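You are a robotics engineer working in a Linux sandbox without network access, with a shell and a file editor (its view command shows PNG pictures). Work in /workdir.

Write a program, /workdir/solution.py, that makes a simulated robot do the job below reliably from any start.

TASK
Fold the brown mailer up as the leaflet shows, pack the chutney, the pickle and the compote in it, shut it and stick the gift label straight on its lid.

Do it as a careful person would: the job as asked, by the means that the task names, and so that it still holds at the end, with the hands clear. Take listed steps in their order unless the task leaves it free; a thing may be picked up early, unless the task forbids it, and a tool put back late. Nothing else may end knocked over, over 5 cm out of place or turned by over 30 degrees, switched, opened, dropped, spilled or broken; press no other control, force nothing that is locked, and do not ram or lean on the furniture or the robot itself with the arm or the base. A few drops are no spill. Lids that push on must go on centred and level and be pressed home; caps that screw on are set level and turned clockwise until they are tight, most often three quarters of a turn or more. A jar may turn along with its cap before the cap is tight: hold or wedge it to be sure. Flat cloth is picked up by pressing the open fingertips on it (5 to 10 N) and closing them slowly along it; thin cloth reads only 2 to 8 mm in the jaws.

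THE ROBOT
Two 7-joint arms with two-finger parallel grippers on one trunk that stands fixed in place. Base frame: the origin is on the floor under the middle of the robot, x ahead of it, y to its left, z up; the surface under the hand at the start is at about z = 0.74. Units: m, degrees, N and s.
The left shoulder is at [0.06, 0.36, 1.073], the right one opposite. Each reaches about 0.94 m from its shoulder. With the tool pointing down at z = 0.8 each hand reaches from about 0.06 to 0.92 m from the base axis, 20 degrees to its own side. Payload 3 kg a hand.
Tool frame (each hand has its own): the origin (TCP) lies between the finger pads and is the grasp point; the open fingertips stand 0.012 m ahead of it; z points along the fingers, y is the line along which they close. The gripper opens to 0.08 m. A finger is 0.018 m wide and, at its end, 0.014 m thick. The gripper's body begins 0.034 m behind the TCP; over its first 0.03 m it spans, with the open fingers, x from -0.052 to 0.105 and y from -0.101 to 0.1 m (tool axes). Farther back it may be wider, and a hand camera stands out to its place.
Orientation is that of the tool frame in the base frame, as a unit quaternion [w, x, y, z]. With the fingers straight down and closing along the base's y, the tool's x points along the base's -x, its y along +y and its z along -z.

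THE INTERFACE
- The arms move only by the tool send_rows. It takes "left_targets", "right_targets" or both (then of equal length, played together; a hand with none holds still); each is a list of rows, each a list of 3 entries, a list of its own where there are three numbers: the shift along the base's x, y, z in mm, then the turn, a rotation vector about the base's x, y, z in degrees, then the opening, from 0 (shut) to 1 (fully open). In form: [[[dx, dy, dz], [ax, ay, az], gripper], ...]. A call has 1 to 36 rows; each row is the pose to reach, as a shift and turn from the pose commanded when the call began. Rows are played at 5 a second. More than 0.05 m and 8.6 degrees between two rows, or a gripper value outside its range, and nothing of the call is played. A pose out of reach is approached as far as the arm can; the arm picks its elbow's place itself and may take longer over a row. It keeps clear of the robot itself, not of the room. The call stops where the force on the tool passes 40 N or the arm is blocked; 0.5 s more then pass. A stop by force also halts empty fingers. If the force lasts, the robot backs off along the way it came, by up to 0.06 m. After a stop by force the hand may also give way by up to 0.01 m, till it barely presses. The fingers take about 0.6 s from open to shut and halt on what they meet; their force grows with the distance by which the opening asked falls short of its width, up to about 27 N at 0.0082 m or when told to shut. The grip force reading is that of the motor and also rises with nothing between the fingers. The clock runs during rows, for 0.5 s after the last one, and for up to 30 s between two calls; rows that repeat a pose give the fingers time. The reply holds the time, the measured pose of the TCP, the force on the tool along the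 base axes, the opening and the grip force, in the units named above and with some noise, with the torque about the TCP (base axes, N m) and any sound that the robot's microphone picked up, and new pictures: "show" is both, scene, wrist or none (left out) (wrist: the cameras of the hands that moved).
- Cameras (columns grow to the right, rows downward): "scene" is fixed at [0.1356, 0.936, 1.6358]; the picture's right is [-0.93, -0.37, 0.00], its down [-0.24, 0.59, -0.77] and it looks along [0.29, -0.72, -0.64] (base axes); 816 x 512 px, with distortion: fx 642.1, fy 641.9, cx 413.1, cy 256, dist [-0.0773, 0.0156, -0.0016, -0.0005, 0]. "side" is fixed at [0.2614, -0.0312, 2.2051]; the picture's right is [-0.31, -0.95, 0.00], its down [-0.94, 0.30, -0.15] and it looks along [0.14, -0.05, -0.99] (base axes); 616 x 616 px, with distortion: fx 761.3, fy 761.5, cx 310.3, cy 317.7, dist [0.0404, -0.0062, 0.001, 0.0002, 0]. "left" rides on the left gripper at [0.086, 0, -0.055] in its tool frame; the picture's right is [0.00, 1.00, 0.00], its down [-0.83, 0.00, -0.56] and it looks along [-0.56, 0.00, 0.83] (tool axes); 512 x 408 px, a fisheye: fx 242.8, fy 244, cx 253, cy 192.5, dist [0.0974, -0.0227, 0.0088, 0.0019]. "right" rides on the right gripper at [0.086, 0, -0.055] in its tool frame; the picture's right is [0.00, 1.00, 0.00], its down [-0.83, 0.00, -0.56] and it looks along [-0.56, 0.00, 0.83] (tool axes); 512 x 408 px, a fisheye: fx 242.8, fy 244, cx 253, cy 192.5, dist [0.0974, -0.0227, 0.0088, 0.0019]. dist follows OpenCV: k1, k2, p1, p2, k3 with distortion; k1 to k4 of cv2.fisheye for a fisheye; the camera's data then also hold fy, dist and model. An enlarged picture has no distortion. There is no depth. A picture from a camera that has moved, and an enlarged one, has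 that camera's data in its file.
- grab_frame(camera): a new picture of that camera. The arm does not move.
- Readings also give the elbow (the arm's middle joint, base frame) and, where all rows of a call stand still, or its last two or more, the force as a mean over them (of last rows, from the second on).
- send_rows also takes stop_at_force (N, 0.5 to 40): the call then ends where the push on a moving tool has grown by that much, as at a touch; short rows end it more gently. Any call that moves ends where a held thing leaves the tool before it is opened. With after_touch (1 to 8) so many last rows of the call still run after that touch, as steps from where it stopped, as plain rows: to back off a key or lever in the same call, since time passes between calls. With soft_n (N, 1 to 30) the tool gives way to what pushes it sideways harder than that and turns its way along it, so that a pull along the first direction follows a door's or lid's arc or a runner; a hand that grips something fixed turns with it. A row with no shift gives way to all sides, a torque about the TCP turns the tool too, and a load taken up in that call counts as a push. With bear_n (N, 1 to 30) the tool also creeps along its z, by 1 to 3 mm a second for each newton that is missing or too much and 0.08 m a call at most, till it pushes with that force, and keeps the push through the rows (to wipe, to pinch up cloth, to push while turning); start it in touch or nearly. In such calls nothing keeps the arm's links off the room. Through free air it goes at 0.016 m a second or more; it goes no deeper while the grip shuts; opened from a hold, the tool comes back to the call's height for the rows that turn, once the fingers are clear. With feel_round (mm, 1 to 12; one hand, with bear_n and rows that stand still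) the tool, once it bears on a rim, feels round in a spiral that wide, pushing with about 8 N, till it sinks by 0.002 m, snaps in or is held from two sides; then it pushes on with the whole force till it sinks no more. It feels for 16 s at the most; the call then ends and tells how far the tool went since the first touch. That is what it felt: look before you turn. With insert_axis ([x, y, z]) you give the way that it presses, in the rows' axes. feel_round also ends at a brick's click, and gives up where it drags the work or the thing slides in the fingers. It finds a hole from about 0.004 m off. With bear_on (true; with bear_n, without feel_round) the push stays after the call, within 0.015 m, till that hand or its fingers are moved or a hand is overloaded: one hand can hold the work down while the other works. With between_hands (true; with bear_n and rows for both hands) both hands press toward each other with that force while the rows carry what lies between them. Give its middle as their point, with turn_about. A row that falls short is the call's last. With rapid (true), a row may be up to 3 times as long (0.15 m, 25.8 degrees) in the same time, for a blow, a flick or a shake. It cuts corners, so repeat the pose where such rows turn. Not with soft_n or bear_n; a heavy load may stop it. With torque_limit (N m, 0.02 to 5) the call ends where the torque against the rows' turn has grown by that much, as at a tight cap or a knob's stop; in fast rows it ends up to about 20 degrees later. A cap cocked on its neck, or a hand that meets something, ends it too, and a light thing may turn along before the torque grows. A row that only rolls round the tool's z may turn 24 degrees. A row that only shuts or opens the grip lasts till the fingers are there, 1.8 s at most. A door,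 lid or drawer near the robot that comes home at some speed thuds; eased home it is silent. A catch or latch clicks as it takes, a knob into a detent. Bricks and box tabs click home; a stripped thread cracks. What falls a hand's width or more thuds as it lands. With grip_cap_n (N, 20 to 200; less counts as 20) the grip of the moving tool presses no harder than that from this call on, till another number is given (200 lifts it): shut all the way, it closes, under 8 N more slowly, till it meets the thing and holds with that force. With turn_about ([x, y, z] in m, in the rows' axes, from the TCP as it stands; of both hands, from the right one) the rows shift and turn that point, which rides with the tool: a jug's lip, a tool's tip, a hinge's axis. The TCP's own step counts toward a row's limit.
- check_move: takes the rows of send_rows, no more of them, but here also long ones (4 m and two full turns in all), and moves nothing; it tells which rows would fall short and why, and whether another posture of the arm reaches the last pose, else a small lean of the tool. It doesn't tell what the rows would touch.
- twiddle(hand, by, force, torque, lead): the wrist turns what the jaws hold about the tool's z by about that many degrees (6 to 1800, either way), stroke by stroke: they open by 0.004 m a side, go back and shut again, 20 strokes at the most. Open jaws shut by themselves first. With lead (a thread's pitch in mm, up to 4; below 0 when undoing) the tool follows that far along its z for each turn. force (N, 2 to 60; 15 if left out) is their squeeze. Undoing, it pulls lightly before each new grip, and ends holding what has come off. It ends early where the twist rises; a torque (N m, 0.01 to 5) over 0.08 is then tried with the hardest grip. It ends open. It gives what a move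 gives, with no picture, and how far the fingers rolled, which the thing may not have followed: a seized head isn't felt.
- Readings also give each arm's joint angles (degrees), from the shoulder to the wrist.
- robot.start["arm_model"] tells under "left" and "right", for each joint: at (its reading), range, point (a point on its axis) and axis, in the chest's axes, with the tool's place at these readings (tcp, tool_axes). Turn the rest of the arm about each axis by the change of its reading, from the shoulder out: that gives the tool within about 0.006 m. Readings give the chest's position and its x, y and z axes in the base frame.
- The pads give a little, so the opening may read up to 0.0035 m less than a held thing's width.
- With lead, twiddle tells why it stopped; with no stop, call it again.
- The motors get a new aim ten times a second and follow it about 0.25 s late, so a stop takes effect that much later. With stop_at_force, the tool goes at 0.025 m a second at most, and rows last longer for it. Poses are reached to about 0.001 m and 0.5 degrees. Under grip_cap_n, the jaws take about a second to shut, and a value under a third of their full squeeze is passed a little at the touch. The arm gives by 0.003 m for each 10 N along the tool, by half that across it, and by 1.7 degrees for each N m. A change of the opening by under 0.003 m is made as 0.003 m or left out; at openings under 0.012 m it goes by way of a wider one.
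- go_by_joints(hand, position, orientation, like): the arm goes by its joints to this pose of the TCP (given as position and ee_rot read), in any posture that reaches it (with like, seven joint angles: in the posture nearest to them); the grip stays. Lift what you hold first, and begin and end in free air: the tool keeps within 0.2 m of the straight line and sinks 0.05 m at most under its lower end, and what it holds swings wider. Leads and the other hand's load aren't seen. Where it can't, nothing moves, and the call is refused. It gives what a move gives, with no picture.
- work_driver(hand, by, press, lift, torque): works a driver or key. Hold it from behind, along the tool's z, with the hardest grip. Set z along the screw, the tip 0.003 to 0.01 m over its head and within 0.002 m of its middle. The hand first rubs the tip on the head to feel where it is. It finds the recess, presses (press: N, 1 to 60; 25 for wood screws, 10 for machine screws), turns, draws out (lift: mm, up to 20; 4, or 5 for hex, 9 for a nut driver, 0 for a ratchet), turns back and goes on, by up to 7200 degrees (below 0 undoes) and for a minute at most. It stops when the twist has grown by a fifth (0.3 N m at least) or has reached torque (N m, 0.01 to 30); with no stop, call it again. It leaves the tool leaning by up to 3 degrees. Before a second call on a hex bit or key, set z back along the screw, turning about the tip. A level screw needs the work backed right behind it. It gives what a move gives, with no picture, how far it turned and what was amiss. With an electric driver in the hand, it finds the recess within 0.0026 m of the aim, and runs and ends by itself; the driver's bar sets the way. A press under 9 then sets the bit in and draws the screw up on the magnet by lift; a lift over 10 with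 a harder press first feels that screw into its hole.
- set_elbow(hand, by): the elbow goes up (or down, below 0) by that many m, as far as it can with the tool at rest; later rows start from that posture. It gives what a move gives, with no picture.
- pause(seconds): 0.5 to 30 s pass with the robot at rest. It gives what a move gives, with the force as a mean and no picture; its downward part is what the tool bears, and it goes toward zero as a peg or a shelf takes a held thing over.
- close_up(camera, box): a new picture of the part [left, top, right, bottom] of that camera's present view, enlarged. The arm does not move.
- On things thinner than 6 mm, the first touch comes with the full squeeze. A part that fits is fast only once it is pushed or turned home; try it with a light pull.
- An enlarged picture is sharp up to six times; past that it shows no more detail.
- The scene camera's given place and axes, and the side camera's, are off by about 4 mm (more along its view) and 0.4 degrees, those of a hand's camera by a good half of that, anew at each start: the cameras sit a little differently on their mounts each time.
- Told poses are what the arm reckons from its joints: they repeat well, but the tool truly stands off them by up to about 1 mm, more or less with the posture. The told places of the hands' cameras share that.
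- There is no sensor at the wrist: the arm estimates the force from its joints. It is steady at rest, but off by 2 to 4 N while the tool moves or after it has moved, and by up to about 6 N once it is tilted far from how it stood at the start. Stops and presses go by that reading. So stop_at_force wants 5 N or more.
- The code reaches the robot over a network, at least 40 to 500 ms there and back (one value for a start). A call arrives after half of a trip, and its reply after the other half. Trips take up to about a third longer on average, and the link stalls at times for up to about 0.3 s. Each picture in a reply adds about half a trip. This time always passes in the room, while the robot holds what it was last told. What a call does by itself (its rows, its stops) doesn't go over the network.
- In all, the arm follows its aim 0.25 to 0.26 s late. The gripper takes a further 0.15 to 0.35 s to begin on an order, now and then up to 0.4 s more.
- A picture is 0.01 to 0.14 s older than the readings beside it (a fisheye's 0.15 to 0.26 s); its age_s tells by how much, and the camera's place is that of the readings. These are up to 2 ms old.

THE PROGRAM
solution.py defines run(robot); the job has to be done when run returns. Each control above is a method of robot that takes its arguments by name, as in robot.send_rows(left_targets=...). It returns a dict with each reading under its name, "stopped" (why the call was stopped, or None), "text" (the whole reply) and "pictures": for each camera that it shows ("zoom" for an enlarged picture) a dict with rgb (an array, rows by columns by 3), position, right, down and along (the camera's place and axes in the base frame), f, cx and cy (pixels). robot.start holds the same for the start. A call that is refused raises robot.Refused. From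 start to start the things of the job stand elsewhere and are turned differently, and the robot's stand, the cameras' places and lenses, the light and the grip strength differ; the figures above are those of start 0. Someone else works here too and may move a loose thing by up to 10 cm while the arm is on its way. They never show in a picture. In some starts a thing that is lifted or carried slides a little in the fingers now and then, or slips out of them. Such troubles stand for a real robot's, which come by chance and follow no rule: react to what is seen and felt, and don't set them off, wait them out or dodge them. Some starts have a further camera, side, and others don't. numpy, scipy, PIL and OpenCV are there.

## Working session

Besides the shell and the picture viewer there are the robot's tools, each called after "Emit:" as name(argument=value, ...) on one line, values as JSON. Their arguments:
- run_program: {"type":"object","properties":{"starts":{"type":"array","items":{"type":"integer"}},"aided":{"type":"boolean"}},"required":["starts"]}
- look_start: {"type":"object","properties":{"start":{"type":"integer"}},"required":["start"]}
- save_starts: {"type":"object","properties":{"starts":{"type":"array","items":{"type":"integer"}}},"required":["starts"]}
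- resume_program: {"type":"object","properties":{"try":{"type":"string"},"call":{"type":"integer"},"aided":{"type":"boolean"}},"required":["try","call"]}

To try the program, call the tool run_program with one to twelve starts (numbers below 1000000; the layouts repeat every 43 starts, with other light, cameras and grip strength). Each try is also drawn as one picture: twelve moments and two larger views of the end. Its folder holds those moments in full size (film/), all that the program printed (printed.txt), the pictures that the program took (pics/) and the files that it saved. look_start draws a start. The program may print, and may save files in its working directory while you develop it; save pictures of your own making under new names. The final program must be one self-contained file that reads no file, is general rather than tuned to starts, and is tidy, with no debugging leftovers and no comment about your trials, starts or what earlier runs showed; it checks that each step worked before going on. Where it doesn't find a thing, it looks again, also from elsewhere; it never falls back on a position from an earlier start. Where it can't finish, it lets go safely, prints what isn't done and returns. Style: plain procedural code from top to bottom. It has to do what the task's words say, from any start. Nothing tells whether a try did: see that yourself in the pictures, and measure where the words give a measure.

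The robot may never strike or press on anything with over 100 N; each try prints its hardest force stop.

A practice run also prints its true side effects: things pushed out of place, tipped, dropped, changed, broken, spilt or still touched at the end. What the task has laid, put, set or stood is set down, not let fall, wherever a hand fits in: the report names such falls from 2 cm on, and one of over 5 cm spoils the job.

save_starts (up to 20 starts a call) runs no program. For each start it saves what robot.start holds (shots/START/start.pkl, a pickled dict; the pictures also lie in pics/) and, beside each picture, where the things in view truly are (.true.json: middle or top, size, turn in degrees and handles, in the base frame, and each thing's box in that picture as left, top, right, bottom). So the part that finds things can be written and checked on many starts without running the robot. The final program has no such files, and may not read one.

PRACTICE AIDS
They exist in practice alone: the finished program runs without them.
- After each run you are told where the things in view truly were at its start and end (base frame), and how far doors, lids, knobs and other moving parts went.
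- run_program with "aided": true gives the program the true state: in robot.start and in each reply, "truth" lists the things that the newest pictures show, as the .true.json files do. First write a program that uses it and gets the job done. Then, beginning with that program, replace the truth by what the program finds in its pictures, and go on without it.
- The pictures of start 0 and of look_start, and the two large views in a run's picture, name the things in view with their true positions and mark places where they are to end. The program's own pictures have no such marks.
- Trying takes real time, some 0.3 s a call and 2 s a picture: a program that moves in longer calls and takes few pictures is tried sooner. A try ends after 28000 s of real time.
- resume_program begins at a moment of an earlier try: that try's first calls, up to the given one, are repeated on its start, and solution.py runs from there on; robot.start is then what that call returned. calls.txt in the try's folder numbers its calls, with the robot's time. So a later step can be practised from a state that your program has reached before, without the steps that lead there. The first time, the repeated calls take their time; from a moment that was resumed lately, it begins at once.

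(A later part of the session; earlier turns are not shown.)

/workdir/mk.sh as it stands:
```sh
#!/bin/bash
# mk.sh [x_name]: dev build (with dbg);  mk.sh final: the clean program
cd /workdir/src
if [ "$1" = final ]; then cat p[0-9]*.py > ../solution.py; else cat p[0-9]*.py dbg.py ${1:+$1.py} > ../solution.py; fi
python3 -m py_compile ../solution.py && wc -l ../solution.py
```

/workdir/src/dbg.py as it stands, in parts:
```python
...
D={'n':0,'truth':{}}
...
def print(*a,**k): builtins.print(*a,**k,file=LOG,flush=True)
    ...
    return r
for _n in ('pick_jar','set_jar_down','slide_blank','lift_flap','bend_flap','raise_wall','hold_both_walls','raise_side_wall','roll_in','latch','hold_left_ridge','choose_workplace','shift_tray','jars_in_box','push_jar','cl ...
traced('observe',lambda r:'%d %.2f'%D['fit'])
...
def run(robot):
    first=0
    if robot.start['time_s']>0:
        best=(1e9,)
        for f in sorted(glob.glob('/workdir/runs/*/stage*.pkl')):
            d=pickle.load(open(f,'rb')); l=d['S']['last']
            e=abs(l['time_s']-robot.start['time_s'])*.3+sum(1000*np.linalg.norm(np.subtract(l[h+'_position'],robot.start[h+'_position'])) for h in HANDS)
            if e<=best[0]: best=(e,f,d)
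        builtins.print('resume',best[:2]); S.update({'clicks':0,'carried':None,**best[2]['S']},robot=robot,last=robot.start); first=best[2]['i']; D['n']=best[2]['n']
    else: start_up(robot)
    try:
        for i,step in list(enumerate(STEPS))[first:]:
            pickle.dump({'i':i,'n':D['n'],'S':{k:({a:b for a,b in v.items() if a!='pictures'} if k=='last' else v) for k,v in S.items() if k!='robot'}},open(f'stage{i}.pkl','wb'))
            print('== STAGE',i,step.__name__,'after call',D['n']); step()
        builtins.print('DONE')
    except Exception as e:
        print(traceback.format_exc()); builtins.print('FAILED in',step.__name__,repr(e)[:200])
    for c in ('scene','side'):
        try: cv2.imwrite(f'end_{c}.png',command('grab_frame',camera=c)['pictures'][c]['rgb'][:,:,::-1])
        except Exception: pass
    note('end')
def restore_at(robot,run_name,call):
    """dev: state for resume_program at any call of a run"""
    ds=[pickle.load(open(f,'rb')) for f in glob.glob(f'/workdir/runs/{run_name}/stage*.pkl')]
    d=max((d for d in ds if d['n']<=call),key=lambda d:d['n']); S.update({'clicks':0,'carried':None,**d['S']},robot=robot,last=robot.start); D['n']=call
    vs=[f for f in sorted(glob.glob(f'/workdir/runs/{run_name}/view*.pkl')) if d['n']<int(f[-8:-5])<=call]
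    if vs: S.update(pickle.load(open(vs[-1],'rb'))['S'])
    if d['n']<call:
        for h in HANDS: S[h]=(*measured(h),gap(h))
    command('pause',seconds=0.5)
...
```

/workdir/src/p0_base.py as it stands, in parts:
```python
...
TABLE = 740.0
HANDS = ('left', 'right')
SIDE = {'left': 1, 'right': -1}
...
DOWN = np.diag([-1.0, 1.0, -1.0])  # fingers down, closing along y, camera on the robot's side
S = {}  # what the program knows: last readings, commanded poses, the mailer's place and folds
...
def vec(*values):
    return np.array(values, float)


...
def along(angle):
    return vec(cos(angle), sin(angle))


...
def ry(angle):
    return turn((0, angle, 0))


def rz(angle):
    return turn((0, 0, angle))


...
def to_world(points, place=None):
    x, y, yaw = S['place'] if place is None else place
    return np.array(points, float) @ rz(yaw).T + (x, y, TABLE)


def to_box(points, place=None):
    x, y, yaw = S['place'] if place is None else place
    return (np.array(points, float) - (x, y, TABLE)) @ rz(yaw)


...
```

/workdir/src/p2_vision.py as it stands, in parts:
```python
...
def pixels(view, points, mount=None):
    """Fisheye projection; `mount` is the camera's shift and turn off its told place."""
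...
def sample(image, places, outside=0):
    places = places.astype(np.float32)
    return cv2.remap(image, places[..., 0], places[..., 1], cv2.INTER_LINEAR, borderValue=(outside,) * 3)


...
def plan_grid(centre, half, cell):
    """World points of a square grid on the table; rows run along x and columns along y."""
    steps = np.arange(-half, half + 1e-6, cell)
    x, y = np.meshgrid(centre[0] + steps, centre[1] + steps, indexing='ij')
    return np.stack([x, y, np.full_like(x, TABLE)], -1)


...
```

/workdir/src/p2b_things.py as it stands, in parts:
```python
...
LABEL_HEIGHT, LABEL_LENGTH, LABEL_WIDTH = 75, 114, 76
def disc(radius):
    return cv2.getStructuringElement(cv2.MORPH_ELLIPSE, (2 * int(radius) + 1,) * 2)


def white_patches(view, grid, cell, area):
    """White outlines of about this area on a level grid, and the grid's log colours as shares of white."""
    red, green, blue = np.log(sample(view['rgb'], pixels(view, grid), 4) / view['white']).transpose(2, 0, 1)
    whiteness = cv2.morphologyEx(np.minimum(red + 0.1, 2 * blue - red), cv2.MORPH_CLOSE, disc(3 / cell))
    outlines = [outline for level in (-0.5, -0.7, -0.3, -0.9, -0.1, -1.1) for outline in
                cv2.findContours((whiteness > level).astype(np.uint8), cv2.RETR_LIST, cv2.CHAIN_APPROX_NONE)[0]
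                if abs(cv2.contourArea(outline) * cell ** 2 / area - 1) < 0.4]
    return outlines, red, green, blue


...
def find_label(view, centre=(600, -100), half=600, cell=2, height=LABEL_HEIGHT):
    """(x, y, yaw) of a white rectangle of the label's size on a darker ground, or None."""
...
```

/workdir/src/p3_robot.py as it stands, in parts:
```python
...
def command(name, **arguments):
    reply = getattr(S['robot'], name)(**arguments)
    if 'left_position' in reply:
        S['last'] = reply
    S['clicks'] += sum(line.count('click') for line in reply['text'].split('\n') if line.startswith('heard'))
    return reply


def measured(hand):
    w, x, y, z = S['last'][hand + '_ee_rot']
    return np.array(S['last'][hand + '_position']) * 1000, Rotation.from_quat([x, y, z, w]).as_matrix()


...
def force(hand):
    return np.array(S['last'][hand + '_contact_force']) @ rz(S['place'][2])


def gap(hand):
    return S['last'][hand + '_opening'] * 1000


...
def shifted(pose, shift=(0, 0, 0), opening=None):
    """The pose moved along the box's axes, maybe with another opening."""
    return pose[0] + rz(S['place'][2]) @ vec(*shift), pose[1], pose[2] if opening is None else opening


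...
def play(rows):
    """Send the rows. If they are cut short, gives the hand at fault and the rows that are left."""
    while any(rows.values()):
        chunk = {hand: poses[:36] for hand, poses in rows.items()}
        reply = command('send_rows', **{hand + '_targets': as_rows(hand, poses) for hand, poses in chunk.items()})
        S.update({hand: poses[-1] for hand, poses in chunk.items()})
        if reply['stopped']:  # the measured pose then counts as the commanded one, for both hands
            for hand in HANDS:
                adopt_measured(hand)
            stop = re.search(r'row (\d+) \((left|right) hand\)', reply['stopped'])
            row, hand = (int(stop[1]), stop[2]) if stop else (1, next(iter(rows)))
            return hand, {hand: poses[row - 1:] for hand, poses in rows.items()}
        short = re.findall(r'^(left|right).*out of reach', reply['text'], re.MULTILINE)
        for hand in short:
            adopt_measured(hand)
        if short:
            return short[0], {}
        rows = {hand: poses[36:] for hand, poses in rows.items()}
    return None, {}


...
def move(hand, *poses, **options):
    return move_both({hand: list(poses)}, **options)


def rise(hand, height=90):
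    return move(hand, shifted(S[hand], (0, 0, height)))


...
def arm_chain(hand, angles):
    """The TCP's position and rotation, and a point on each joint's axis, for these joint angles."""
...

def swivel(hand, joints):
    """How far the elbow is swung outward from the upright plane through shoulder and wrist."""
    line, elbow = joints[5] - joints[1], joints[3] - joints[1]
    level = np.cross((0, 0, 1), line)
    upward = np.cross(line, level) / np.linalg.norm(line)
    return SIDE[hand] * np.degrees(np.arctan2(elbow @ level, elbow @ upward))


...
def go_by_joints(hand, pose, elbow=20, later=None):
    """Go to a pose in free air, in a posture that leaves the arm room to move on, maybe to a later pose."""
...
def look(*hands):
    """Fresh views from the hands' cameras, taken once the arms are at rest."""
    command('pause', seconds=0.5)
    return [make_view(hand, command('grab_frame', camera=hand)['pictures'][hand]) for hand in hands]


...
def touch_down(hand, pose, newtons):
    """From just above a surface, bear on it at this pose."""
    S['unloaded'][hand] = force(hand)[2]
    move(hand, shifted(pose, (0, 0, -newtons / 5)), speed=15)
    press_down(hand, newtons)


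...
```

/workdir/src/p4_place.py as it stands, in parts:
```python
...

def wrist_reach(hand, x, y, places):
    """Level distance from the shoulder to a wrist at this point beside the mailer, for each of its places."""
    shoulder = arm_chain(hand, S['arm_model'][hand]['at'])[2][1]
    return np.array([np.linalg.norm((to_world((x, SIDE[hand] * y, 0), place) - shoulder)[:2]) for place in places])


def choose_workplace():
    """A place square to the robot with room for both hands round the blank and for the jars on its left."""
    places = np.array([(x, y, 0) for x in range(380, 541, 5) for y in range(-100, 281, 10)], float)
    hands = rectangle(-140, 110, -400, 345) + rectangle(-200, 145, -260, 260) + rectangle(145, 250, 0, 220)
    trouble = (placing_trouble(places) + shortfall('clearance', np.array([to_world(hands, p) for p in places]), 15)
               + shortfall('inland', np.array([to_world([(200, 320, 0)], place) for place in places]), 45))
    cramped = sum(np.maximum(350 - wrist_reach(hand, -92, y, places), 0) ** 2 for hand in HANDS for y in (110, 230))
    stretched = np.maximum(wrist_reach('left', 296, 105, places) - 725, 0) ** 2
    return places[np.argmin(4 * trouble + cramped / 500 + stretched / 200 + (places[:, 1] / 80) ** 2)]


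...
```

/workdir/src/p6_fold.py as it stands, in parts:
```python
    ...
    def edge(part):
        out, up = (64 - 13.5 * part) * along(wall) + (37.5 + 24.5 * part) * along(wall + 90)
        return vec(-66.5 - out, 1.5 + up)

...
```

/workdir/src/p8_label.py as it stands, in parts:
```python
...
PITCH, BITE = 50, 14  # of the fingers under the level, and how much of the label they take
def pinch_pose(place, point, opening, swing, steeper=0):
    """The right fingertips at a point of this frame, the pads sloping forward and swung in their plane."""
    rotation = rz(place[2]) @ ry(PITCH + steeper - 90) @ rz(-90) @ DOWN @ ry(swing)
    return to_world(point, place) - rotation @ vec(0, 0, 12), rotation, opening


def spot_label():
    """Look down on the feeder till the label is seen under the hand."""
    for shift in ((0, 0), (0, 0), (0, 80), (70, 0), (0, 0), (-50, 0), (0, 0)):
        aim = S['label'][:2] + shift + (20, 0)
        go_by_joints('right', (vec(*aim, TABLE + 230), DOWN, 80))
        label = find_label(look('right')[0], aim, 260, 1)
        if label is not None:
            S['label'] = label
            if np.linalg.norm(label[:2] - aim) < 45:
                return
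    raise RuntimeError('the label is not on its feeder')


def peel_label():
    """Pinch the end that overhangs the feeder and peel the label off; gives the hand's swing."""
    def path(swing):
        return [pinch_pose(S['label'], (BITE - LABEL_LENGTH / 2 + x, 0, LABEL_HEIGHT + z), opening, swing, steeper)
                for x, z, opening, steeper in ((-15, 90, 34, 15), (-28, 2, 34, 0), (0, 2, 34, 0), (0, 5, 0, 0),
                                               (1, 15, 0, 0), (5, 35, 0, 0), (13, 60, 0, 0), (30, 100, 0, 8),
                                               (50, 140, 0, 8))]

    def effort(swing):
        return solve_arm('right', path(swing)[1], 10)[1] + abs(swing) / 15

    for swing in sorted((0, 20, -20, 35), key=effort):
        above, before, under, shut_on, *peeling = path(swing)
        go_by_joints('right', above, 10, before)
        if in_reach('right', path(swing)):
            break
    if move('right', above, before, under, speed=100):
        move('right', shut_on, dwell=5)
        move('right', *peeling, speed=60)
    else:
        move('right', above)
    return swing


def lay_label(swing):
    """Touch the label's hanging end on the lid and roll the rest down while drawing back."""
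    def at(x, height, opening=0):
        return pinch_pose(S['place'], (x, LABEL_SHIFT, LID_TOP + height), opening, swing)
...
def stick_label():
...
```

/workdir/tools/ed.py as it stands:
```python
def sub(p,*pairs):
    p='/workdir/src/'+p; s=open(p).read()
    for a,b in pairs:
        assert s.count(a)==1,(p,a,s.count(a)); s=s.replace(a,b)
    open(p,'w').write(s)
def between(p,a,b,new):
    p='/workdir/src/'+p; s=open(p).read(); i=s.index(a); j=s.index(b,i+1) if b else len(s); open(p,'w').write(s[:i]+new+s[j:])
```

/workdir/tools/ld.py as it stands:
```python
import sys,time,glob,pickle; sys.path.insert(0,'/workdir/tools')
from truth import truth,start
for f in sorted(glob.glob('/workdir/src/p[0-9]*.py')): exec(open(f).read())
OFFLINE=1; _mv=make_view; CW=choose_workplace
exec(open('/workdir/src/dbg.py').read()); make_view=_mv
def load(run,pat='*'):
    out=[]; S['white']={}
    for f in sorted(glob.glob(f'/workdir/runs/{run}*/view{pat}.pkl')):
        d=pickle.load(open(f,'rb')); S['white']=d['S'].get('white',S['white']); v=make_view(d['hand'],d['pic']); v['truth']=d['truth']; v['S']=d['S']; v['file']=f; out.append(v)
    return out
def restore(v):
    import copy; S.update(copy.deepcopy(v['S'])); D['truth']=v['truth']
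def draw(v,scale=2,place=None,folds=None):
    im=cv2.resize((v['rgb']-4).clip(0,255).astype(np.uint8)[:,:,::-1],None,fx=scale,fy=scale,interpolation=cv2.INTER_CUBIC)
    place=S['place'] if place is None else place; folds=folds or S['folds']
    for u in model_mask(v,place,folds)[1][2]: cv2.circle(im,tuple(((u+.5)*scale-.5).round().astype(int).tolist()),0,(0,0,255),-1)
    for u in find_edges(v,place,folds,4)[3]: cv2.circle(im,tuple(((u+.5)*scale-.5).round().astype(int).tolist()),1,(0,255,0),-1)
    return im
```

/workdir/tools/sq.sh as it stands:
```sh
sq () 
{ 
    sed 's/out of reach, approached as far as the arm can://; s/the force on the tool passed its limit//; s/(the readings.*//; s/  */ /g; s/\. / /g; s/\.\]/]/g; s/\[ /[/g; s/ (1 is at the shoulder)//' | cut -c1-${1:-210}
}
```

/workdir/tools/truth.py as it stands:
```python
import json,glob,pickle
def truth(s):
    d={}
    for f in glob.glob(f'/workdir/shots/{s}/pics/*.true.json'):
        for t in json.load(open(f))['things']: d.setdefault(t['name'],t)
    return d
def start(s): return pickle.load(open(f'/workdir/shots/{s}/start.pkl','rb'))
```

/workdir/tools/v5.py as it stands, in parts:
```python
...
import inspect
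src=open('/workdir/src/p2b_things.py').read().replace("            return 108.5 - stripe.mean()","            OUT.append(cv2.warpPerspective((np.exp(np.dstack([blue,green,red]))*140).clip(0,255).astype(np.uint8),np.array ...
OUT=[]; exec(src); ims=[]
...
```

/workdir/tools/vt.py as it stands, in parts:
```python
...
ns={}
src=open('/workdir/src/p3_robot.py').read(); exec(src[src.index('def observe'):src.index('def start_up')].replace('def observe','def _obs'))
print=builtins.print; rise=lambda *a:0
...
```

```bash
cd /workdir && . tools/sq.sh; awk '/STAGE 8/,0' runs/076_start41/log.txt | sq 200 | head -12; ls runs/076_start41/view5* | tr '\n' ' '; ls runs/076_start6/view5* | tr '\n' ' '; cat > /tmp/a.py <<'E'
exec(open('/workdir/tools/ld.py').read()); P=builtins.print
P([n for n in truth(41)if 'mailer' not in n])
for s in (0,1,2,3,41):
    t=truth(s); P({n:(x['centre'],x.get('yaw'),x.get('size')) for n,x in t.items() if 'label' in n or 'feed' in n})
ims=[]
for r in ('076_start41','076_start6','076_start2'):
    d=pickle.load(open(f'/workdir/runs/{r}/stage8.pkl','rb'))
    f=[f for f in sorted(glob.glob(f'/workdir/runs/{r}/view*r.pkl')) if int(f[-8:-5])>d['n']][0]; P(f)
    ims.append(pickle.load(open(f,'rb'))['pic']['rgb'][:,:,::-1])
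cv2.imwrite('/workdir/view/a.png',np.hstack(ims))
E
python3 /tmp/a.py
```

```text
== STAGE 8 stick_label after call 515
 REFUSED 520 go_by_joints it found no way there; nothing moved
 SHORT 521 right hand row 1 (row 1: the arm is stretched; short by 0.017 m and 0.0 degrees)
 mv 521 r[374.3 -502.5 217.6] g27.0 F[-1 2 -0] lr=84 li=95 lw=94
[523 872s] spot_label | [-0.9 -0.9 -0.6] lr=90/84 li=90/95 lw=90/94 | F [-2 0 -0] [-1 2 0] sw [-4, -161] gift[410 -546 74] yaw-33 z[72 76]
 STOP 528 stopped in row 8 (right hand): at 51 N 
 mv 528 r[356 -502.2 98 ] g33.9 F[-2 3 6] lr=84 li=95 lw=94
[529 892s] peel_label 20 | [-0.9 -0.9 -0.6] lr=90/84 li=90/95 lw=90/94 | F [-1 0 -1] [1 2 -1] sw [-4, -29] gift[410 -546 74] yaw-33 z[72 76]
[532 899s] observe ['left'] 248 1.00 | [-1 -0.5 -0.6] lr=90/84 rr=90/86 ri=90/93 rw=90/103 | F [-1 -1 -1] [1 2 1] sw [-4, 9]
[537 911s] lay_label | [-0.9 -0.5 -0.6] lr=90/84 rr=90/86 ri=90/93 rw=90/103 | F [-1 -0 -1] [-0 3 1] sw [-4, 1] gift[411 -545 74] yaw-33 z[72 76]
[541 919s] observe ['left'] 308 0.98 | [0.7 -1 -0.5] lr=90/84 li=90/95 lw=90/94 rr=90/86 ri=90/93 rw=90/103 | F [-1 0 -1] [1 2 1] sw [16, 18]
[543 921s] label_on_lid | [0.7 -1 -0.5] lr=90/84 li=90/95 lw=90/94 rr=90/86 ri=90/93 rw=90/103 | F [-1 0 -0] [0 2 1] sw [16, 18] gift[410 -546 74] yaw-33 z[72 76]
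runs/076_start41/view515l.pkl runs/076_start41/view519r.pkl runs/076_start41/view523r.pkl runs/076_start41/view532l.pkl runs/076_start41/view541l.pkl runs/076_start41/view543l.pkl runs/076_start41/view548r.pkl runs/076_start41/view557l.pkl runs/076_start41/view566l.pkl runs/076_start41/view568l.pkl runs/076_start41/view573r.pkl runs/076_start41/view582l.pkl runs/076_start41/view591l.pkl runs/076_start41/view593l.pkl runs/076_start6/view511l.pkl runs/076_start6/view515r.pkl runs/076_start6/view518r.pkl runs/076_start6/view521r.pkl runs/076_start6/view524r.pkl runs/076_start6/view527r.pkl runs/076_start6/view530r.pkl runs/076_start6/view539l.pkl runs/076_start6/view548l.pkl runs/076_start6/view550l.pkl ['chutney', 'pickle', 'compote', 'gift label']
{'gift label': ([0.458, -0.481, 0.815], -94.0, [0.076, 0.114, 0.0]), 'label feeder': ([0.484, -0.483, 0.777], -94.0, [0.12, 0.118, 0.075])}
{'gift label': ([0.705, -0.357, 0.815], -72.0, [0.076, 0.114, 0.0]), 'label feeder': ([0.73, -0.349, 0.777], -72.0, [0.12, 0.118, 0.075])}
{'gift label': ([0.435, -0.367, 0.815], -70.0, [0.076, 0.114, 0.0])}
{'gift label': ([0.698, -0.33, 0.815], -81.0, [0.076, 0.114, 0.0])}
{'gift label': ([0.829, -0.473, 0.815], -125.0, [0.076, 0.114, 0.0])}
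/workdir/runs/076_start41/view519r.pkl
/workdir/runs/076_start6/view515r.pkl
/workdir/runs/076_start2/view506r.pkl
```

View /workdir/view/a.png

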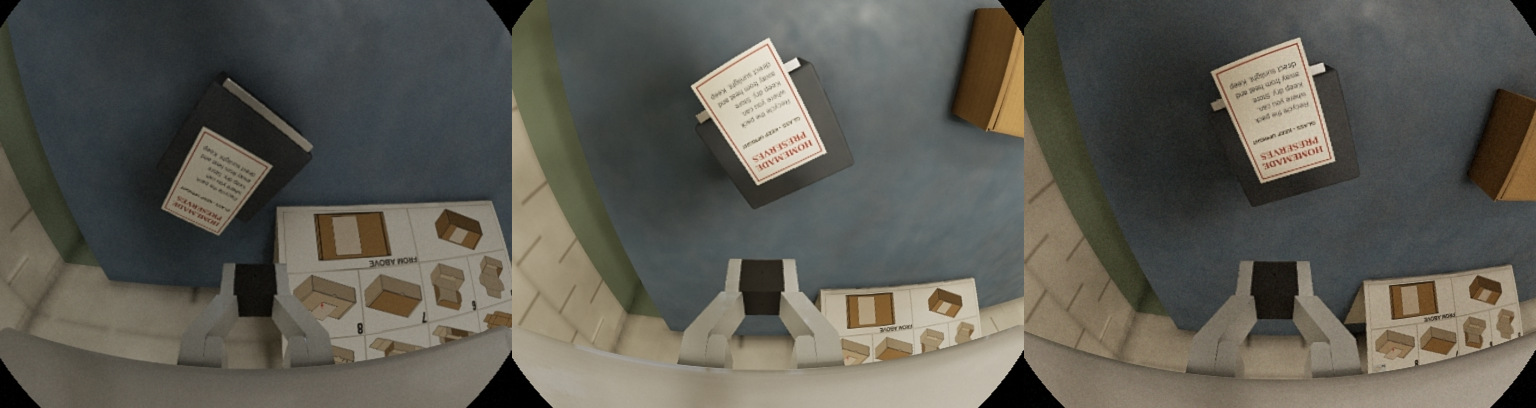

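```bash
cd /workdir && cat > /tmp/a.py <<'E'
exec(open('/workdir/tools/ld.py').read()); P=builtins.print
for r in ('076_start41','076_start6','076_start2','076_start20','076_start31','072_start12','072_start16'):
    d=pickle.load(open(f'/workdir/runs/{r}/stage8.pkl','rb')); t=truth(int(r[9:]))['gift label']
    P(r,'survey err',d['S']['label']-(t['centre'][0]*1000,t['centre'][1]*1000,t['yaw']%180-90))
    for v in [v for v in load(r,'[45]??r') if int(v['file'][-8:-5])>d['n']][:6]:
        restore(v); t=v['truth'].get('gift label'); 
        if t is None: continue
        tr=vec(t['centre'][0]*1000,t['centre'][1]*1000,t['yaw']%180-90)
        l=find_label(v,tr[:2],260,1); P('  ',v['file'][-8:],v['at'].round(),tr,None if l is None else l-tr)
E
python3 /tmp/a.py
```

```text
076_start41 survey err [-6.5 -1.7  0. ]
   519r.pkl [ 756. -475. 1024.] [ 893. -519.  -33.] [-1.7  0.6  0.3]
   523r.pkl [ 764. -480. 1024.] [ 893. -519.  -33.] [-1.5  0.6  0. ]
   548r.pkl [ 763. -487. 1026.] [ 893. -519.  -33.] [-1.3  0.2 -0. ]
   573r.pkl [ 763. -487. 1025.] [ 893. -519.  -33.] [-1.4  0.3  0.1]
076_start6 survey err [-0.3  1.2  0.6]
   515r.pkl [ 468. -331. 1024.] [ 535. -333.   29.] None
   518r.pkl [ 468. -331. 1024.] [ 535. -333.   29.] None
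   521r.pkl [ 469. -250. 1024.] [ 535. -333.   29.] [0.3 1.2 0.4]
   524r.pkl [ 540. -332. 1024.] [ 535. -333.   29.] None
   527r.pkl [ 470. -331. 1024.] [ 535. -333.   29.] None
   530r.pkl [ 419. -332. 1024.] [ 535. -333.   29.] [-0.3  1.3  0.1]
076_start2 survey err [-1.  -1.3 -1.6]
   506r.pkl [ 368. -368. 1024.] [ 435. -367.   20.] [-0.1  0.5 -0.9]
076_start20 survey err [-1.8  0.8 -0.9]
   479r.pkl [ 432. -280. 1024.] [ 500. -280.    8.] [-0.8  1.8 -0.9]
076_start31 survey err [-0.6  0.6 -0.5]
   464r.pkl [ 355. -424. 1024.] [ 422. -424.   -8.] None
   467r.pkl [ 355. -424. 1024.] [ 422. -424.   -8.] None
   470r.pkl [ 355. -344. 1024.] [ 422. -424.   -8.] [ 0.  -0.4 -0.5]
   473r.pkl [ 426. -425. 1024.] [ 422. -424.   -8.] None
   476r.pkl [ 356. -425. 1024.] [ 422. -424.   -8.] None
   479r.pkl [ 307. -424. 1025.] [ 422. -424.   -8.] [ 0.6  0.6 -0.1]
072_start12 survey err [0.9 1.4 0. ]
   428r.pkl [ 518. -458. 1024.] [ 583. -459.   14.] [0.9 2.4 0. ]
072_start16 survey err [ 2.6 -0.2 -0.4]
   464r.pkl [ 596. -447. 1024.] [ 658. -447.   15.] [ 1.5  0.3 -0.5]
```

```bash
cd /workdir && cat > /tmp/a.py <<'E'
exec(open('/workdir/tools/ld.py').read()); P=builtins.print
ims=[]
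for r,n in (('076_start6','515r'),('076_start31','464r')):
    v=load(r,n)[0]; restore(v); t=v['truth']['gift label']; tr=vec(t['centre'][0]*1000,t['centre'][1]*1000,t['yaw']%180-90)
    cell=1; grid = plan_grid(tr[:2], 110, cell) + (0, 0, 75)
    outlines, red, green, blue = white_patches(v, grid, cell, LABEL_LENGTH * LABEL_WIDTH)
    im=sample(v['rgb'],pixels(v,grid)).clip(0,255).astype(np.uint8)[:,:,::-1].copy()
    w=cv2.morphologyEx(np.minimum(red + 0.1, 2 * blue - red), cv2.MORPH_CLOSE, disc(3 / cell))
    P(len(outlines),v['white'],w[110,110],w[110,60],w[20,20])
    for o in outlines:
        body = cv2.morphologyEx(cv2.fillPoly(np.zeros(blue.shape, np.uint8), [o], 1), cv2.MORPH_OPEN, disc(12 / cell))
        around = cv2.dilate(body, disc(14 / cell)) > cv2.dilate(body, disc(6 / cell))
        P(cv2.contourArea(o),cv2.minAreaRect(cv2.findNonZero(body)),np.median(blue[body > 0]) - np.median(blue[around]))
    ims+=[im,cv2.cvtColor(((w+2)*100).clip(0,255).astype(np.uint8),cv2.COLOR_GRAY2BGR)]
cv2.imwrite('/workdir/view/a.png',cv2.resize(np.hstack(ims),None,fx=1.7,fy=1.7))
E
python3 /tmp/a.py
```

```text
1 [152.8 142.  120.4] 0.492452 -0.95064944 -0.5364458
11811.5 ((154.7899627685547, 78.08458709716797), (119.63664245605469, 195.1837158203125), 53.71472930908203) 0.7923971
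0 [158.4 146.5 133.9] 0.48953852 -0.9830071 -0.49338374
```

View /workdir/view/a.png

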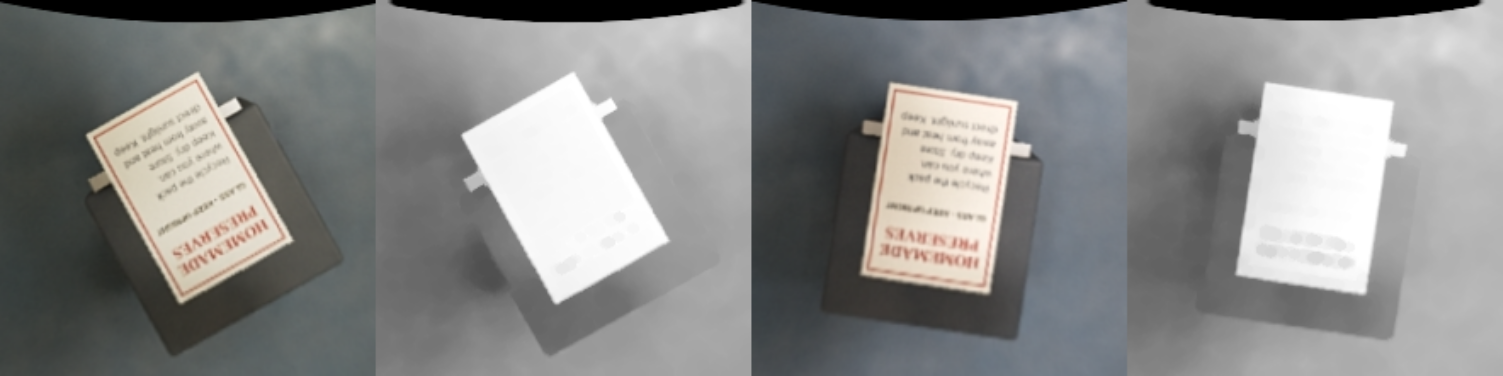

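```bash
cd /workdir && python3 - <<'E'
exec(open('/workdir/tools/ed.py').read())
sub('p2b_things.py',("(-0.5, -0.7, -0.3, -0.9, -0.1, -1.1)","(-0.5, -0.7, -0.3, -0.9, -0.1, 0.1, -1.1, 0.3)"))
sub('p3_robot.py',("def swivel(","""def from_shoulder(hand, points):
    \"\"\"Level distance from the hand's shoulder to points of the world.\"\"\"
    return np.linalg.norm(np.array(points)[..., :2] - S['shoulder'][hand], axis=-1)


def swivel("""),
("""    for hand in HANDS:
        S[hand] = (*measured(hand), gap(hand))
""","""    S.update({hand: (*measured(hand), gap(hand)) for hand in HANDS})
    S['shoulder'] = {hand: arm_chain(hand, S['arm_model'][hand]['at'])[2][1][:2] for hand in HANDS}
"""))
between('p4_place.py','def wrist_reach(','def choose_workplace(','''def wrist_reach(hand, x, y, places):
    """Level distance from the shoulder to a wrist at this point beside the mailer, for each of its places."""
    return from_shoulder(hand, [to_world((x, SIDE[hand] * y, 0), place) for place in places])


''')
between('p8_label.py','def spot_label(','def peel_label(','''def spot_label():
    """Look down on the feeder, from several places if need be; gives the label's place."""
    for shift in ((0, 0), (0, 0), (0, 80), (70, 0), (-60, 0), (0, -60)):
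        outward = S['label'][:2] + shift - S['shoulder']['right']
        aim = S['shoulder']['right'] + outward * np.clip(1, *vec(380, 690) / np.linalg.norm(outward))
        go_by_joints('right', (vec(*aim, TABLE + 230), DOWN, S['right'][2]))
        label = find_label(look('right')[0], S['label'], 200, 1)
        if label is not None:
            return label
    raise RuntimeError('the label is not on its feeder')


def label_offset(label, first):
    return vec(*to_box((*label[:2], TABLE), first)[:2], label[2] - first[2])


def slide_label(label):
    """Press the fingertips on a label that has been moved, and draw its end back over the feeder's edge."""
    goal = vec(*to_world((-6, 0, 0), S['label'])[:2], S['label'][2])
    spot = (*np.clip((29, 0) - label_offset(label, S['label'])[:2] / 2, (-40, -19), (40, 19)), LABEL_HEIGHT)
    start, end = to_world(spot, label), to_world(spot, goal)
    lean = np.interp(from_shoulder('right', start), (300, 360, 690, 840), (15, 0, 0, -35))
    rotation = rz(label[2] / 2) @ ry(lean) @ DOWN
    touching = start - rotation @ vec(-9 * np.sign(lean), 0, 12), rotation, 10
    go_by_joints('right', shifted(touching, (0, 0, 110)), 10)
    move('right', shifted(touching, (0, 0, 110)), shifted(touching, (0, 0, 8)))
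    touch_down('right', touching, 8)
    move('right', (S['right'][0] + end - start, rz(goal[2] - label[2]) @ rotation, 10), speed=35, dwell=1)
    rise('right', 110)


def present_label():
    """The label's place, once its end overhangs the feeder as it did at first."""
    for _ in range(4):
        label = spot_label()
        if (abs(label_offset(label, S['label']) + (5, 0, 0)) < (14, 15, 12)).all():
            return label
        slide_label(label)
    raise RuntimeError('the label does not overhang its feeder')


''')
sub('p8_label.py',("def peel_label():","def peel_label(label):"),("pinch_pose(S['label'], (BITE","pinch_pose(label, (BITE"),
("""        spot_label()
        lay_label(peel_label())
""","""        lay_label(peel_label(present_label()))
"""),
("        move('right', shut_on, dwell=5)\n","        look('right')\n        move('right', shut_on, dwell=5)\n"),
("        move('right', *peeling, speed=60)\n","        move('right', *peeling, speed=60)\n        look('right')\n"))
sub('dbg.py',("'spot_label',","'spot_label','slide_label',"),
("S.update({'clicks':0,'carried':None,**best[2]['S']}","S.update({'clicks':0,'carried':None,'shoulder':{'left':vec(60,360),'right':vec(60,-360)},**best[2]['S']}"),
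("S.update({'clicks':0,'carried':None,**d['S']}","S.update({'clicks':0,'carried':None,'shoulder':{'left':vec(60,360),'right':vec(60,-360)},**d['S']}"))
E
cat > src/x_label.py <<'E'
def run(robot):
    restore_at(robot,'076_start41',519); D['verbose']=1
    try: stick_label()
    except Exception: print(traceback.format_exc())
E
./mk.sh x_label
```

```text
1594 ../solution.py
```

Emit:
resume_program(try="076_start41", call=519, aided=true)

```text
start 41: the program ran to its end; ended at 943 s after 48 calls; force stops 1, the hardest at 40 N; side effects: none; picture: runs/084_start41/film.png
truly, at the start (base frame, m): brown mailer middle [0.555, -0.159, 0.741], turned -110.0 degrees; chutney middle [0.719, 0.181, 0.762], turned 1.0 degrees; brown mailer inside top [0.558, -0.161, 0.743], turned -110.0 degrees; pickle middle [0.49, 0.252, 0.762], turned -149.0 degrees; compote middle [0.627, 0.17, 0.762], turned -162.0 degrees; gift label middle [0.829, -0.473, 0.815], turned -125.0 degrees; brown mailer right outer wall middle [0.505, -0.293, 0.741], turned to 0.0 degrees (shut 90.0, open 0.0); brown mailer right wall top middle [0.492, -0.329, 0.741], turned to 0.0 degrees (shut 90.0, open 0.0); brown mailer right inner wall middle [0.479, -0.364, 0.741], turned to 0.0 degrees (shut 90.0, open 0.0); brown mailer right back ear middle [0.601, -0.321, 0.741], turned to 0.0 degrees (shut 90.0, open 0.0); brown mailer right front ear middle [0.414, -0.251, 0.741], turned to -0.0 degrees (shut 90.0, open 0.0); brown mailer back wall middle [0.649, -0.195, 0.741], turned to -0.0 degrees (shut 90.0, open 0.0); brown mailer right lid wing middle [0.701, -0.345, 0.741], turned to 0.0 degrees (shut 90.0, open 0.0); brown mailer front wall middle [0.46, -0.124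, 0.741], turned to 0.0 degrees (shut 90.0, open 0.0); brown mailer lid middle [0.742, -0.229, 0.741], turned to -0.0 degrees (shut 90.0, open 0.0); brown mailer left front ear middle [0.508, 0.002, 0.741], turned to -0.0 degrees (shut 90.0, open 0.0)
truly, at the end (base frame, m): brown mailer middle [0.486, 0.03, 0.741], turned -90.0 degrees; chutney middle [0.511, 0.031, 0.765], turned -1.0 degrees; brown mailer inside top [0.49, 0.029, 0.743], turned -90.0 degrees; pickle middle [0.461, 0.087, 0.765], turned -149.0 degrees; compote middle [0.461, -0.002, 0.765], turned -163.0 degrees; gift label middle [0.867, -0.504, 0.815], turned -125.0 degrees; label feeder middle [0.86, -0.494, 0.777], turned -128.0 degrees; brown mailer left wall top middle [0.487, 0.135, 0.811], turned to 84.2 degrees (shut 90.0, open 0.0); brown mailer left outer wall middle [0.487, 0.138, 0.776], turned to 89.6 degrees (shut 90.0, open 0.0); brown mailer left inner wall middle [0.487, 0.131, 0.777], turned to 95.2 degrees (shut 90.0, open 0.0); brown mailer left lid wing middle [0.487, 0.125, 0.782], turned to 94.2 degrees (shut 90.0, open 0.0); brown mailer left back ear middle [0.523, 0.134, 0.774], turned to 89.6 degrees (shut 90.0, open 0.0); brown mailer left front ear middle [0.45, 0.135, 0.775], turned to 89.6 degrees (shut 90.0, open 0.0); brown mailer lid middle [0.486, 0.03, 0.808], turned to 90.9 degrees (shut 90.0, open 0.0); brown mailer back wall middle [0.552, 0.029, 0.776], turned to 91.1 degrees (shut 90.0, open 0.0); brown mailer tuck flap middle [0.422, 0.03, 0.775], turned to 88.7 degrees (shut 90.0, open 0.0)
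truly, parts that move: brown mailer right outer wall turns from 90 (shut) to 0 (open) degrees: 0 at the start, -0.3 to 90.4 on the way, 89.6 at the end; brown mailer right wall top turns from 90 (shut) to 0 (open) degrees: 0 at the start, -0.2 to 89.5 on the way, 86.1 at the end; brown mailer right inner wall turns from 90 (shut) to 0 (open) degrees: 0 at the start, 0 to 140.6 on the way, 93.2 at the end; brown mailer right back ear turns from 90 (shut) to 0 (open) degrees: 0 at the start, 0 to 172 on the way, 89.6 at the end; brown mailer right front ear turns from 90 (shut) to 0 (open) degrees: -0 at the start, -0 to 172 on the way, 89.6 at the end; brown mailer back wall turns from 90 (shut) to 0 (open) degrees: -0 at the start, -0 to 92 on the way, 91.1 at the end; brown mailer right lid wing turns from 90 (shut) to 0 (open) degrees: 0 at the start, -0.2 to 172 on the way, 103.2 at the end; brown mailer front wall turns from 90 (shut) to 0 (open) degrees: 0 at the start, -3.4 to 90.8 on the way, 89.3 at the end
```

```bash
cd /workdir; . tools/sq.sh; cat $(ls -d runs/* | tail -1)/log.txt | sq 200 | sed 's/ [lr][a-z]*=[0-9/-]*//g' | head -50
```

```text
 mv 521 l[-0.5 260.6 169.8] g79.8 F[-1 -0 -0]
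[524 876s] spot_label [890 -518.5 -33.3] | [-0.9 -0.9 -0.6] | F [-1 -0 -1] [1 1 1] sw [-5, 20] gift[410 -546 74] yaw-33 z[72 76]
 mv 526 r[411.6 -537 88.1] g9.9 F[-0 -0 1]
 mv 527 r[411 -537.8 80.7] g9.9 F[-1 1 3]
 mv 528 r[411.1 -537.8 80.7] g9.9 F[-2 1 5]
 mv 529 r[411.2 -537.8 80.7] g9.9 F[-3 1 7]
 mv 530 r[339.9 -492.4 80.5] g10.2 F[4 -1 9]
 mv 531 r[337.5 -490.9 185.4] g9.9 F[-0 -0 -0]
[531 889s] slide_label | [-0.9 -0.9 -0.6] | F [-1 -0 -0] [-0 -0 -0] sw [-5, 2] gift[395 -537 75] yaw-34 z[75 76]
[540 898s] spot_label [876.1 -512.2 -34.4] | [-0.9 -0.9 -0.6] | F [-1 -0 -1] [-0 0 1] sw [-5, 20] gift[395 -537 75] yaw-34 z[75 76]
 mv 542 r[404.1 -534.1 87.6] g9.9 F[-1 1 0]
 mv 543 r[404.3 -533.7 80.6] g10.2 F[-2 1 4]
 mv 544 r[404.3 -533.7 80.6] g10.2 F[-3 1 6]
 mv 545 r[346.3 -495.1 80.3] g10.2 F[5 -2 4]
 mv 546 r[344.9 -493.6 186.9] g9.9 F[-0 3 0]
[546 910s] slide_label | [-0.9 -0.9 -0.6] | F [-1 -1 -1] [-0 3 0] sw [-5, 5] gift[384 -531 75] yaw-35 z[75 76]
[552 917s] spot_label [865.8 -504.2 -35.5] | [-0.9 -0.9 -0.6] | F [-1 -1 -0] [1 0 1] sw [-5, 20] gift[384 -531 75] yaw-35 z[75 76]
 mv 554 r[399.2 -530.1 87.4] g9.9 F[-0 1 1]
 mv 555 r[399.1 -530.6 80.3] g9.9 F[-2 1 3]
 mv 556 r[399.2 -530.6 80.4] g9.9 F[-3 2 7]
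 mv 557 r[351.6 -499.2 80.2] g10.2 F[2 -0 4]
 mv 558 r[349.7 -498.2 185.9] g9.9 F[0 1 -0]
[558 928s] slide_label | [-0.9 -0.9 -0.6] | F [-2 -1 -1] [0 1 -0] sw [-5, 5] gift[384 -531 75] yaw-35 z[75 76]
[561 931s] spot_label [864.1 -503.1 -35.8] | [-0.9 -0.9 -0.6] | F [-2 -2 -1] [-0 0 1] sw [-5, 20] gift[384 -531 75] yaw-35 z[75 76]
 mv 563 r[398.2 -529.2 87.3] g9.9 F[-0 0 -0]
 mv 564 r[398.5 -529.9 80.4] g9.9 F[0 2 3]
 mv 565 r[398.6 -530 80.3] g9.9 F[-1 2 6]
 mv 566 r[352.7 -500 80.2] g10.2 F[1 -1 6]
 mv 567 r[351.1 -498.8 185.6] g9.9 F[1 2 -2]
[567 942s] slide_label | [-0.9 -0.9 -0.6] | F [-1 -1 -1] [1 2 -2] sw [-5, 6] gift[384 -531 75] yaw-35 z[75 76]
Traceback (most recent call last):
 File "solution.py", line 1593, in run
 try: stick_label()
 ~~~~~~~~~~~^^
 File "solution.py", line 1456, in stick_label
 lay_label(peel_label(present_label()))
 ~~~~~~~~~~~~~^^
 File "solution.py", line 1392, in present_label
 raise RuntimeError('the label does not overhang its feeder')
RuntimeError: the label does not overhang its feeder
```

```bash
cd /workdir && cat > /tmp/a.py <<'E'
exec(open('/workdir/tools/ld.py').read()); P=builtins.print
ims=[]
for v in load('076_start41','0[01]?r')[:5]+load('076_start41','519r')+load('084_start41','5??r'):
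    restore(v); t=v['truth']
    P(v['file'][-20:],[(n[:7],np.round(np.array(x['centre'])*1000),x['yaw']) for n,x in t.items() if 'label' in n])
    grid = plan_grid((860,-494), 130, 1) + (0, 0, 75)
    ims.append((sample(v['rgb'],pixels(v,grid))*1.5).clip(0,255).astype(np.uint8)[:,:,::-1].copy())
ims=ims[1:2]+ims[4:]
cv2.imwrite('/workdir/view/a.png',np.hstack(ims))
E
python3 /tmp/a.py
```

```text
start41/view000r.pkl []
start41/view004r.pkl [('gift la', array([ 829., -473.,  815.]), -125.0)]
start41/view008r.pkl [('gift la', array([ 829., -473.,  815.]), -125.0)]
start41/view012r.pkl [('gift la', array([ 829., -473.,  815.]), -125.0)]
start41/view016r.pkl [('gift la', array([ 829., -473.,  815.]), -125.0)]
start41/view519r.pkl [('gift la', array([ 893., -519.,  814.]), -123.0), ('label f', array([ 860., -494.,  777.]), -128.0)]
start41/view524r.pkl [('gift la', array([ 893., -519.,  814.]), -123.0), ('label f', array([ 860., -494.,  777.]), -128.0)]
start41/view534r.pkl [('gift la', array([ 878., -510.,  815.]), -124.0), ('label f', array([ 860., -494.,  777.]), -128.0)]
start41/view537r.pkl [('gift la', array([ 878., -510.,  815.]), -124.0), ('label f', array([ 860., -494.,  777.]), -128.0)]
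start41/view540r.pkl [('gift la', array([ 878., -510.,  815.]), -124.0), ('label f', array([ 860., -494.,  777.]), -128.0)]
start41/view549r.pkl [('gift la', array([ 867., -504.,  815.]), -125.0), ('label f', array([ 860., -494.,  777.]), -128.0)]
start41/view552r.pkl [('gift la', array([ 867., -504.,  815.]), -125.0), ('label f', array([ 860., -494.,  777.]), -128.0)]
start41/view561r.pkl [('gift la', array([ 867., -504.,  815.]), -125.0), ('label f', array([ 860., -494.,  777.]), -128.0)]
```

View /workdir/view/a.png

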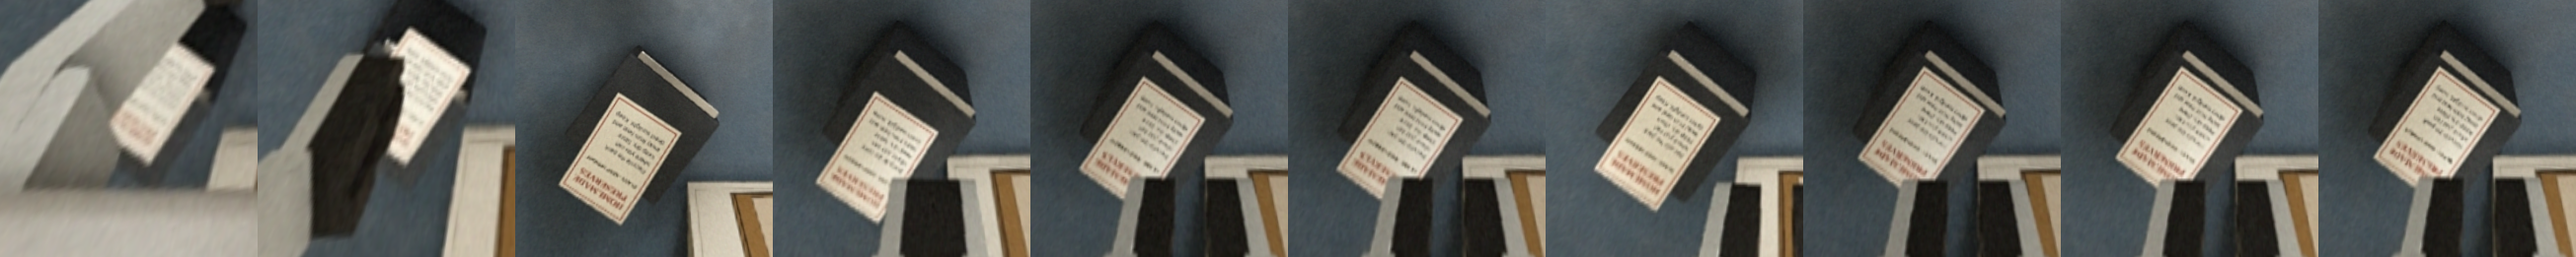

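```bash
cd /workdir
cat > src/x_label.py <<'E'
def lab():
    t=D['truth']['gift label']; return vec(t['centre'][0]*1000,t['centre'][1]*1000,t['yaw']%180-90)
def drag(s,lean,newtons,length,opening=10,yaw=None):
    label=lab(); start=to_world((s,0,75),label); rotation=rz(label[2]/2 if yaw is None else yaw)@ry(lean)@DOWN
    touching=start-rotation@vec(-9*np.sign(lean),0,12),rotation,opening
    go_by_joints('right', shifted(touching, (-20, 0, 70)), 10)
    move('right', shifted(touching, (-20, 0, 70)), shifted(touching, (0, 0, 8)))
    touch_down('right', touching, newtons)
    print('drag',s,lean,newtons,from_shoulder('right',start))
    for i in range(3):
        move('right',(S['right'][0]-length/3*vec(*along(label[2]),0),rotation,opening),speed=15,dwell=1)
        print('   ',label_offset(lab(),label),force('right').round(),to_box(measured('right')[0],label))
    rise('right',60)
def run(robot):
    restore_at(robot,'076_start41',519); command('grab_frame',camera='right')
    drag(-45,0,6,21)
    drag(-45,-4,12,21)
    drag(-45,-12,6,21)
E
./mk.sh x_label
```

```text
1608 ../solution.py
```

Emit:
resume_program(try="076_start41", call=519, aided=true)

```text
start 41: the program ran to its end; ended at 907 s after 27 calls; force stops 0; side effects: none; picture: runs/085_start41/film.png
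truly, at the start (base frame, m): brown mailer middle [0.555, -0.159, 0.741], turned -110.0 degrees; chutney middle [0.719, 0.181, 0.762], turned 1.0 degrees; brown mailer inside top [0.558, -0.161, 0.743], turned -110.0 degrees; pickle middle [0.49, 0.252, 0.762], turned -149.0 degrees; compote middle [0.627, 0.17, 0.762], turned -162.0 degrees; gift label middle [0.829, -0.473, 0.815], turned -125.0 degrees; brown mailer right outer wall middle [0.505, -0.293, 0.741], turned to 0.0 degrees (shut 90.0, open 0.0); brown mailer right wall top middle [0.492, -0.329, 0.741], turned to 0.0 degrees (shut 90.0, open 0.0); brown mailer right inner wall middle [0.479, -0.364, 0.741], turned to 0.0 degrees (shut 90.0, open 0.0); brown mailer right back ear middle [0.601, -0.321, 0.741], turned to 0.0 degrees (shut 90.0, open 0.0); brown mailer right front ear middle [0.414, -0.251, 0.741], turned to -0.0 degrees (shut 90.0, open 0.0); brown mailer back wall middle [0.649, -0.195, 0.741], turned to -0.0 degrees (shut 90.0, open 0.0); brown mailer right lid wing middle [0.701, -0.345, 0.741], turned to 0.0 degrees (shut 90.0, open 0.0); brown mailer front wall middle [0.46, -0.124, 0.741], turned to 0.0 degrees (shut 90.0, open 0.0); brown mailer lid middle [0.742, -0.229, 0.741], turned to -0.0 degrees (shut 90.0, open 0.0); brown mailer left front ear middle [0.508, 0.002, 0.741], turned to -0.0 degrees (shut 90.0, open 0.0)
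truly, at the end (base frame, m): brown mailer middle [0.486, 0.03, 0.741], turned -90.0 degrees; gift label middle [0.893, -0.519, 0.814], turned -123.0 degrees; label feeder middle [0.86, -0.494, 0.777], turned -128.0 degrees; brown mailer left wall top middle [0.487, 0.135, 0.811], turned to 84.2 degrees (shut 90.0, open 0.0); brown mailer left outer wall middle [0.487, 0.138, 0.776], turned to 89.6 degrees (shut 90.0, open 0.0); brown mailer left inner wall middle [0.487, 0.131, 0.777], turned to 95.2 degrees (shut 90.0, open 0.0); brown mailer left lid wing middle [0.487, 0.125, 0.782], turned to 94.2 degrees (shut 90.0, open 0.0); brown mailer lid middle [0.486, 0.03, 0.808], turned to 90.9 degrees (shut 90.0, open 0.0); brown mailer back wall middle [0.552, 0.029, 0.776], turned to 91.1 degrees (shut 90.0, open 0.0); brown mailer tuck flap middle [0.422, 0.03, 0.775], turned to 88.7 degrees (shut 90.0, open 0.0); brown mailer front wall middle [0.419, 0.03, 0.776], turned to 89.3 degrees (shut 90.0, open 0.0); leaflet middle [1.064, -0.229, 0.873], turned -89.0 degrees; brown mailer right lid wing middle [0.485, -0.062, 0.783], turned to 103.2 degrees (shut 90.0, open 0.0); brown mailer right wall top middle [0.485, -0.076, 0.811], turned to 86.1 degrees (shut 90.0, open 0.0); brown mailer right inner wall middle [0.485, -0.072, 0.777], turned to 93.2 degrees (shut 90.0, open 0.0); brown mailer right outer wall middle [0.485, -0.079, 0.776], turned to 89.6 degrees (shut 90.0, open 0.0)
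truly, parts that move: brown mailer right outer wall turns from 90 (shut) to 0 (open) degrees: 0 at the start, 0 to 89.6 on the way, 89.6 at the end; brown mailer right wall top turns from 90 (shut) to 0 (open) degrees: 0 at the start, 0 to 86.1 on the way, 86.1 at the end; brown mailer right inner wall turns from 90 (shut) to 0 (open) degrees: 0 at the start, 0 to 93.2 on the way, 93.2 at the end; brown mailer right back ear turns from 90 (shut) to 0 (open) degrees: 0 at the start, 0 to 0 on the way, 0 at the end; brown mailer right front ear turns from 90 (shut) to 0 (open) degrees: -0 at the start, -0 to -0 on the way, -0 at the end; brown mailer back wall turns from 90 (shut) to 0 (open) degrees: -0 at the start, -0 to 91.1 on the way, 91.1 at the end; brown mailer right lid wing turns from 90 (shut) to 0 (open) degrees: 0 at the start, 0 to 103.2 on the way, 103.2 at the end; brown mailer front wall turns from 90 (shut) to 0 (open) degrees: 0 at the start, 0 to 89.3 on the way, 89.3 at the end
```

```bash
cd /workdir; . tools/sq.sh; cat $(ls -d runs/* | tail -1)/log.txt | sq 200 | sed 's/ [lr][a-z]*=[0-9/-]*//g' | head -50
```

```text
drag -45 0 6 806.5519716236931
 [0 0 0] [4 -1 9] [-50.4 0.4 88 ]
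 [0 0 0] [4 -1 8] [-57.2 0.1 88.1]
 [0 0 0] [6 -2 8] [-63.8 0 88 ]
drag -45 -4 12 806.5519716236931
 [0 0 0] [6 -1 9] [-41.7 2.7 88.5]
 [0 0 0] [5 -2 10] [-48.9 2.7 88.5]
 [0 0 0] [6 -1 8] [-54.8 2.2 88.4]
drag -45 -12 6 806.5519716236931
 [0 0 0] [2 -1 5] [-45.4 2.1 89.4]
 [0 0 0] [2 0 4] [-52.4 2.2 89.7]
 [0 0 0] [2 -0 4] [-59.6 2.4 88.8]
```

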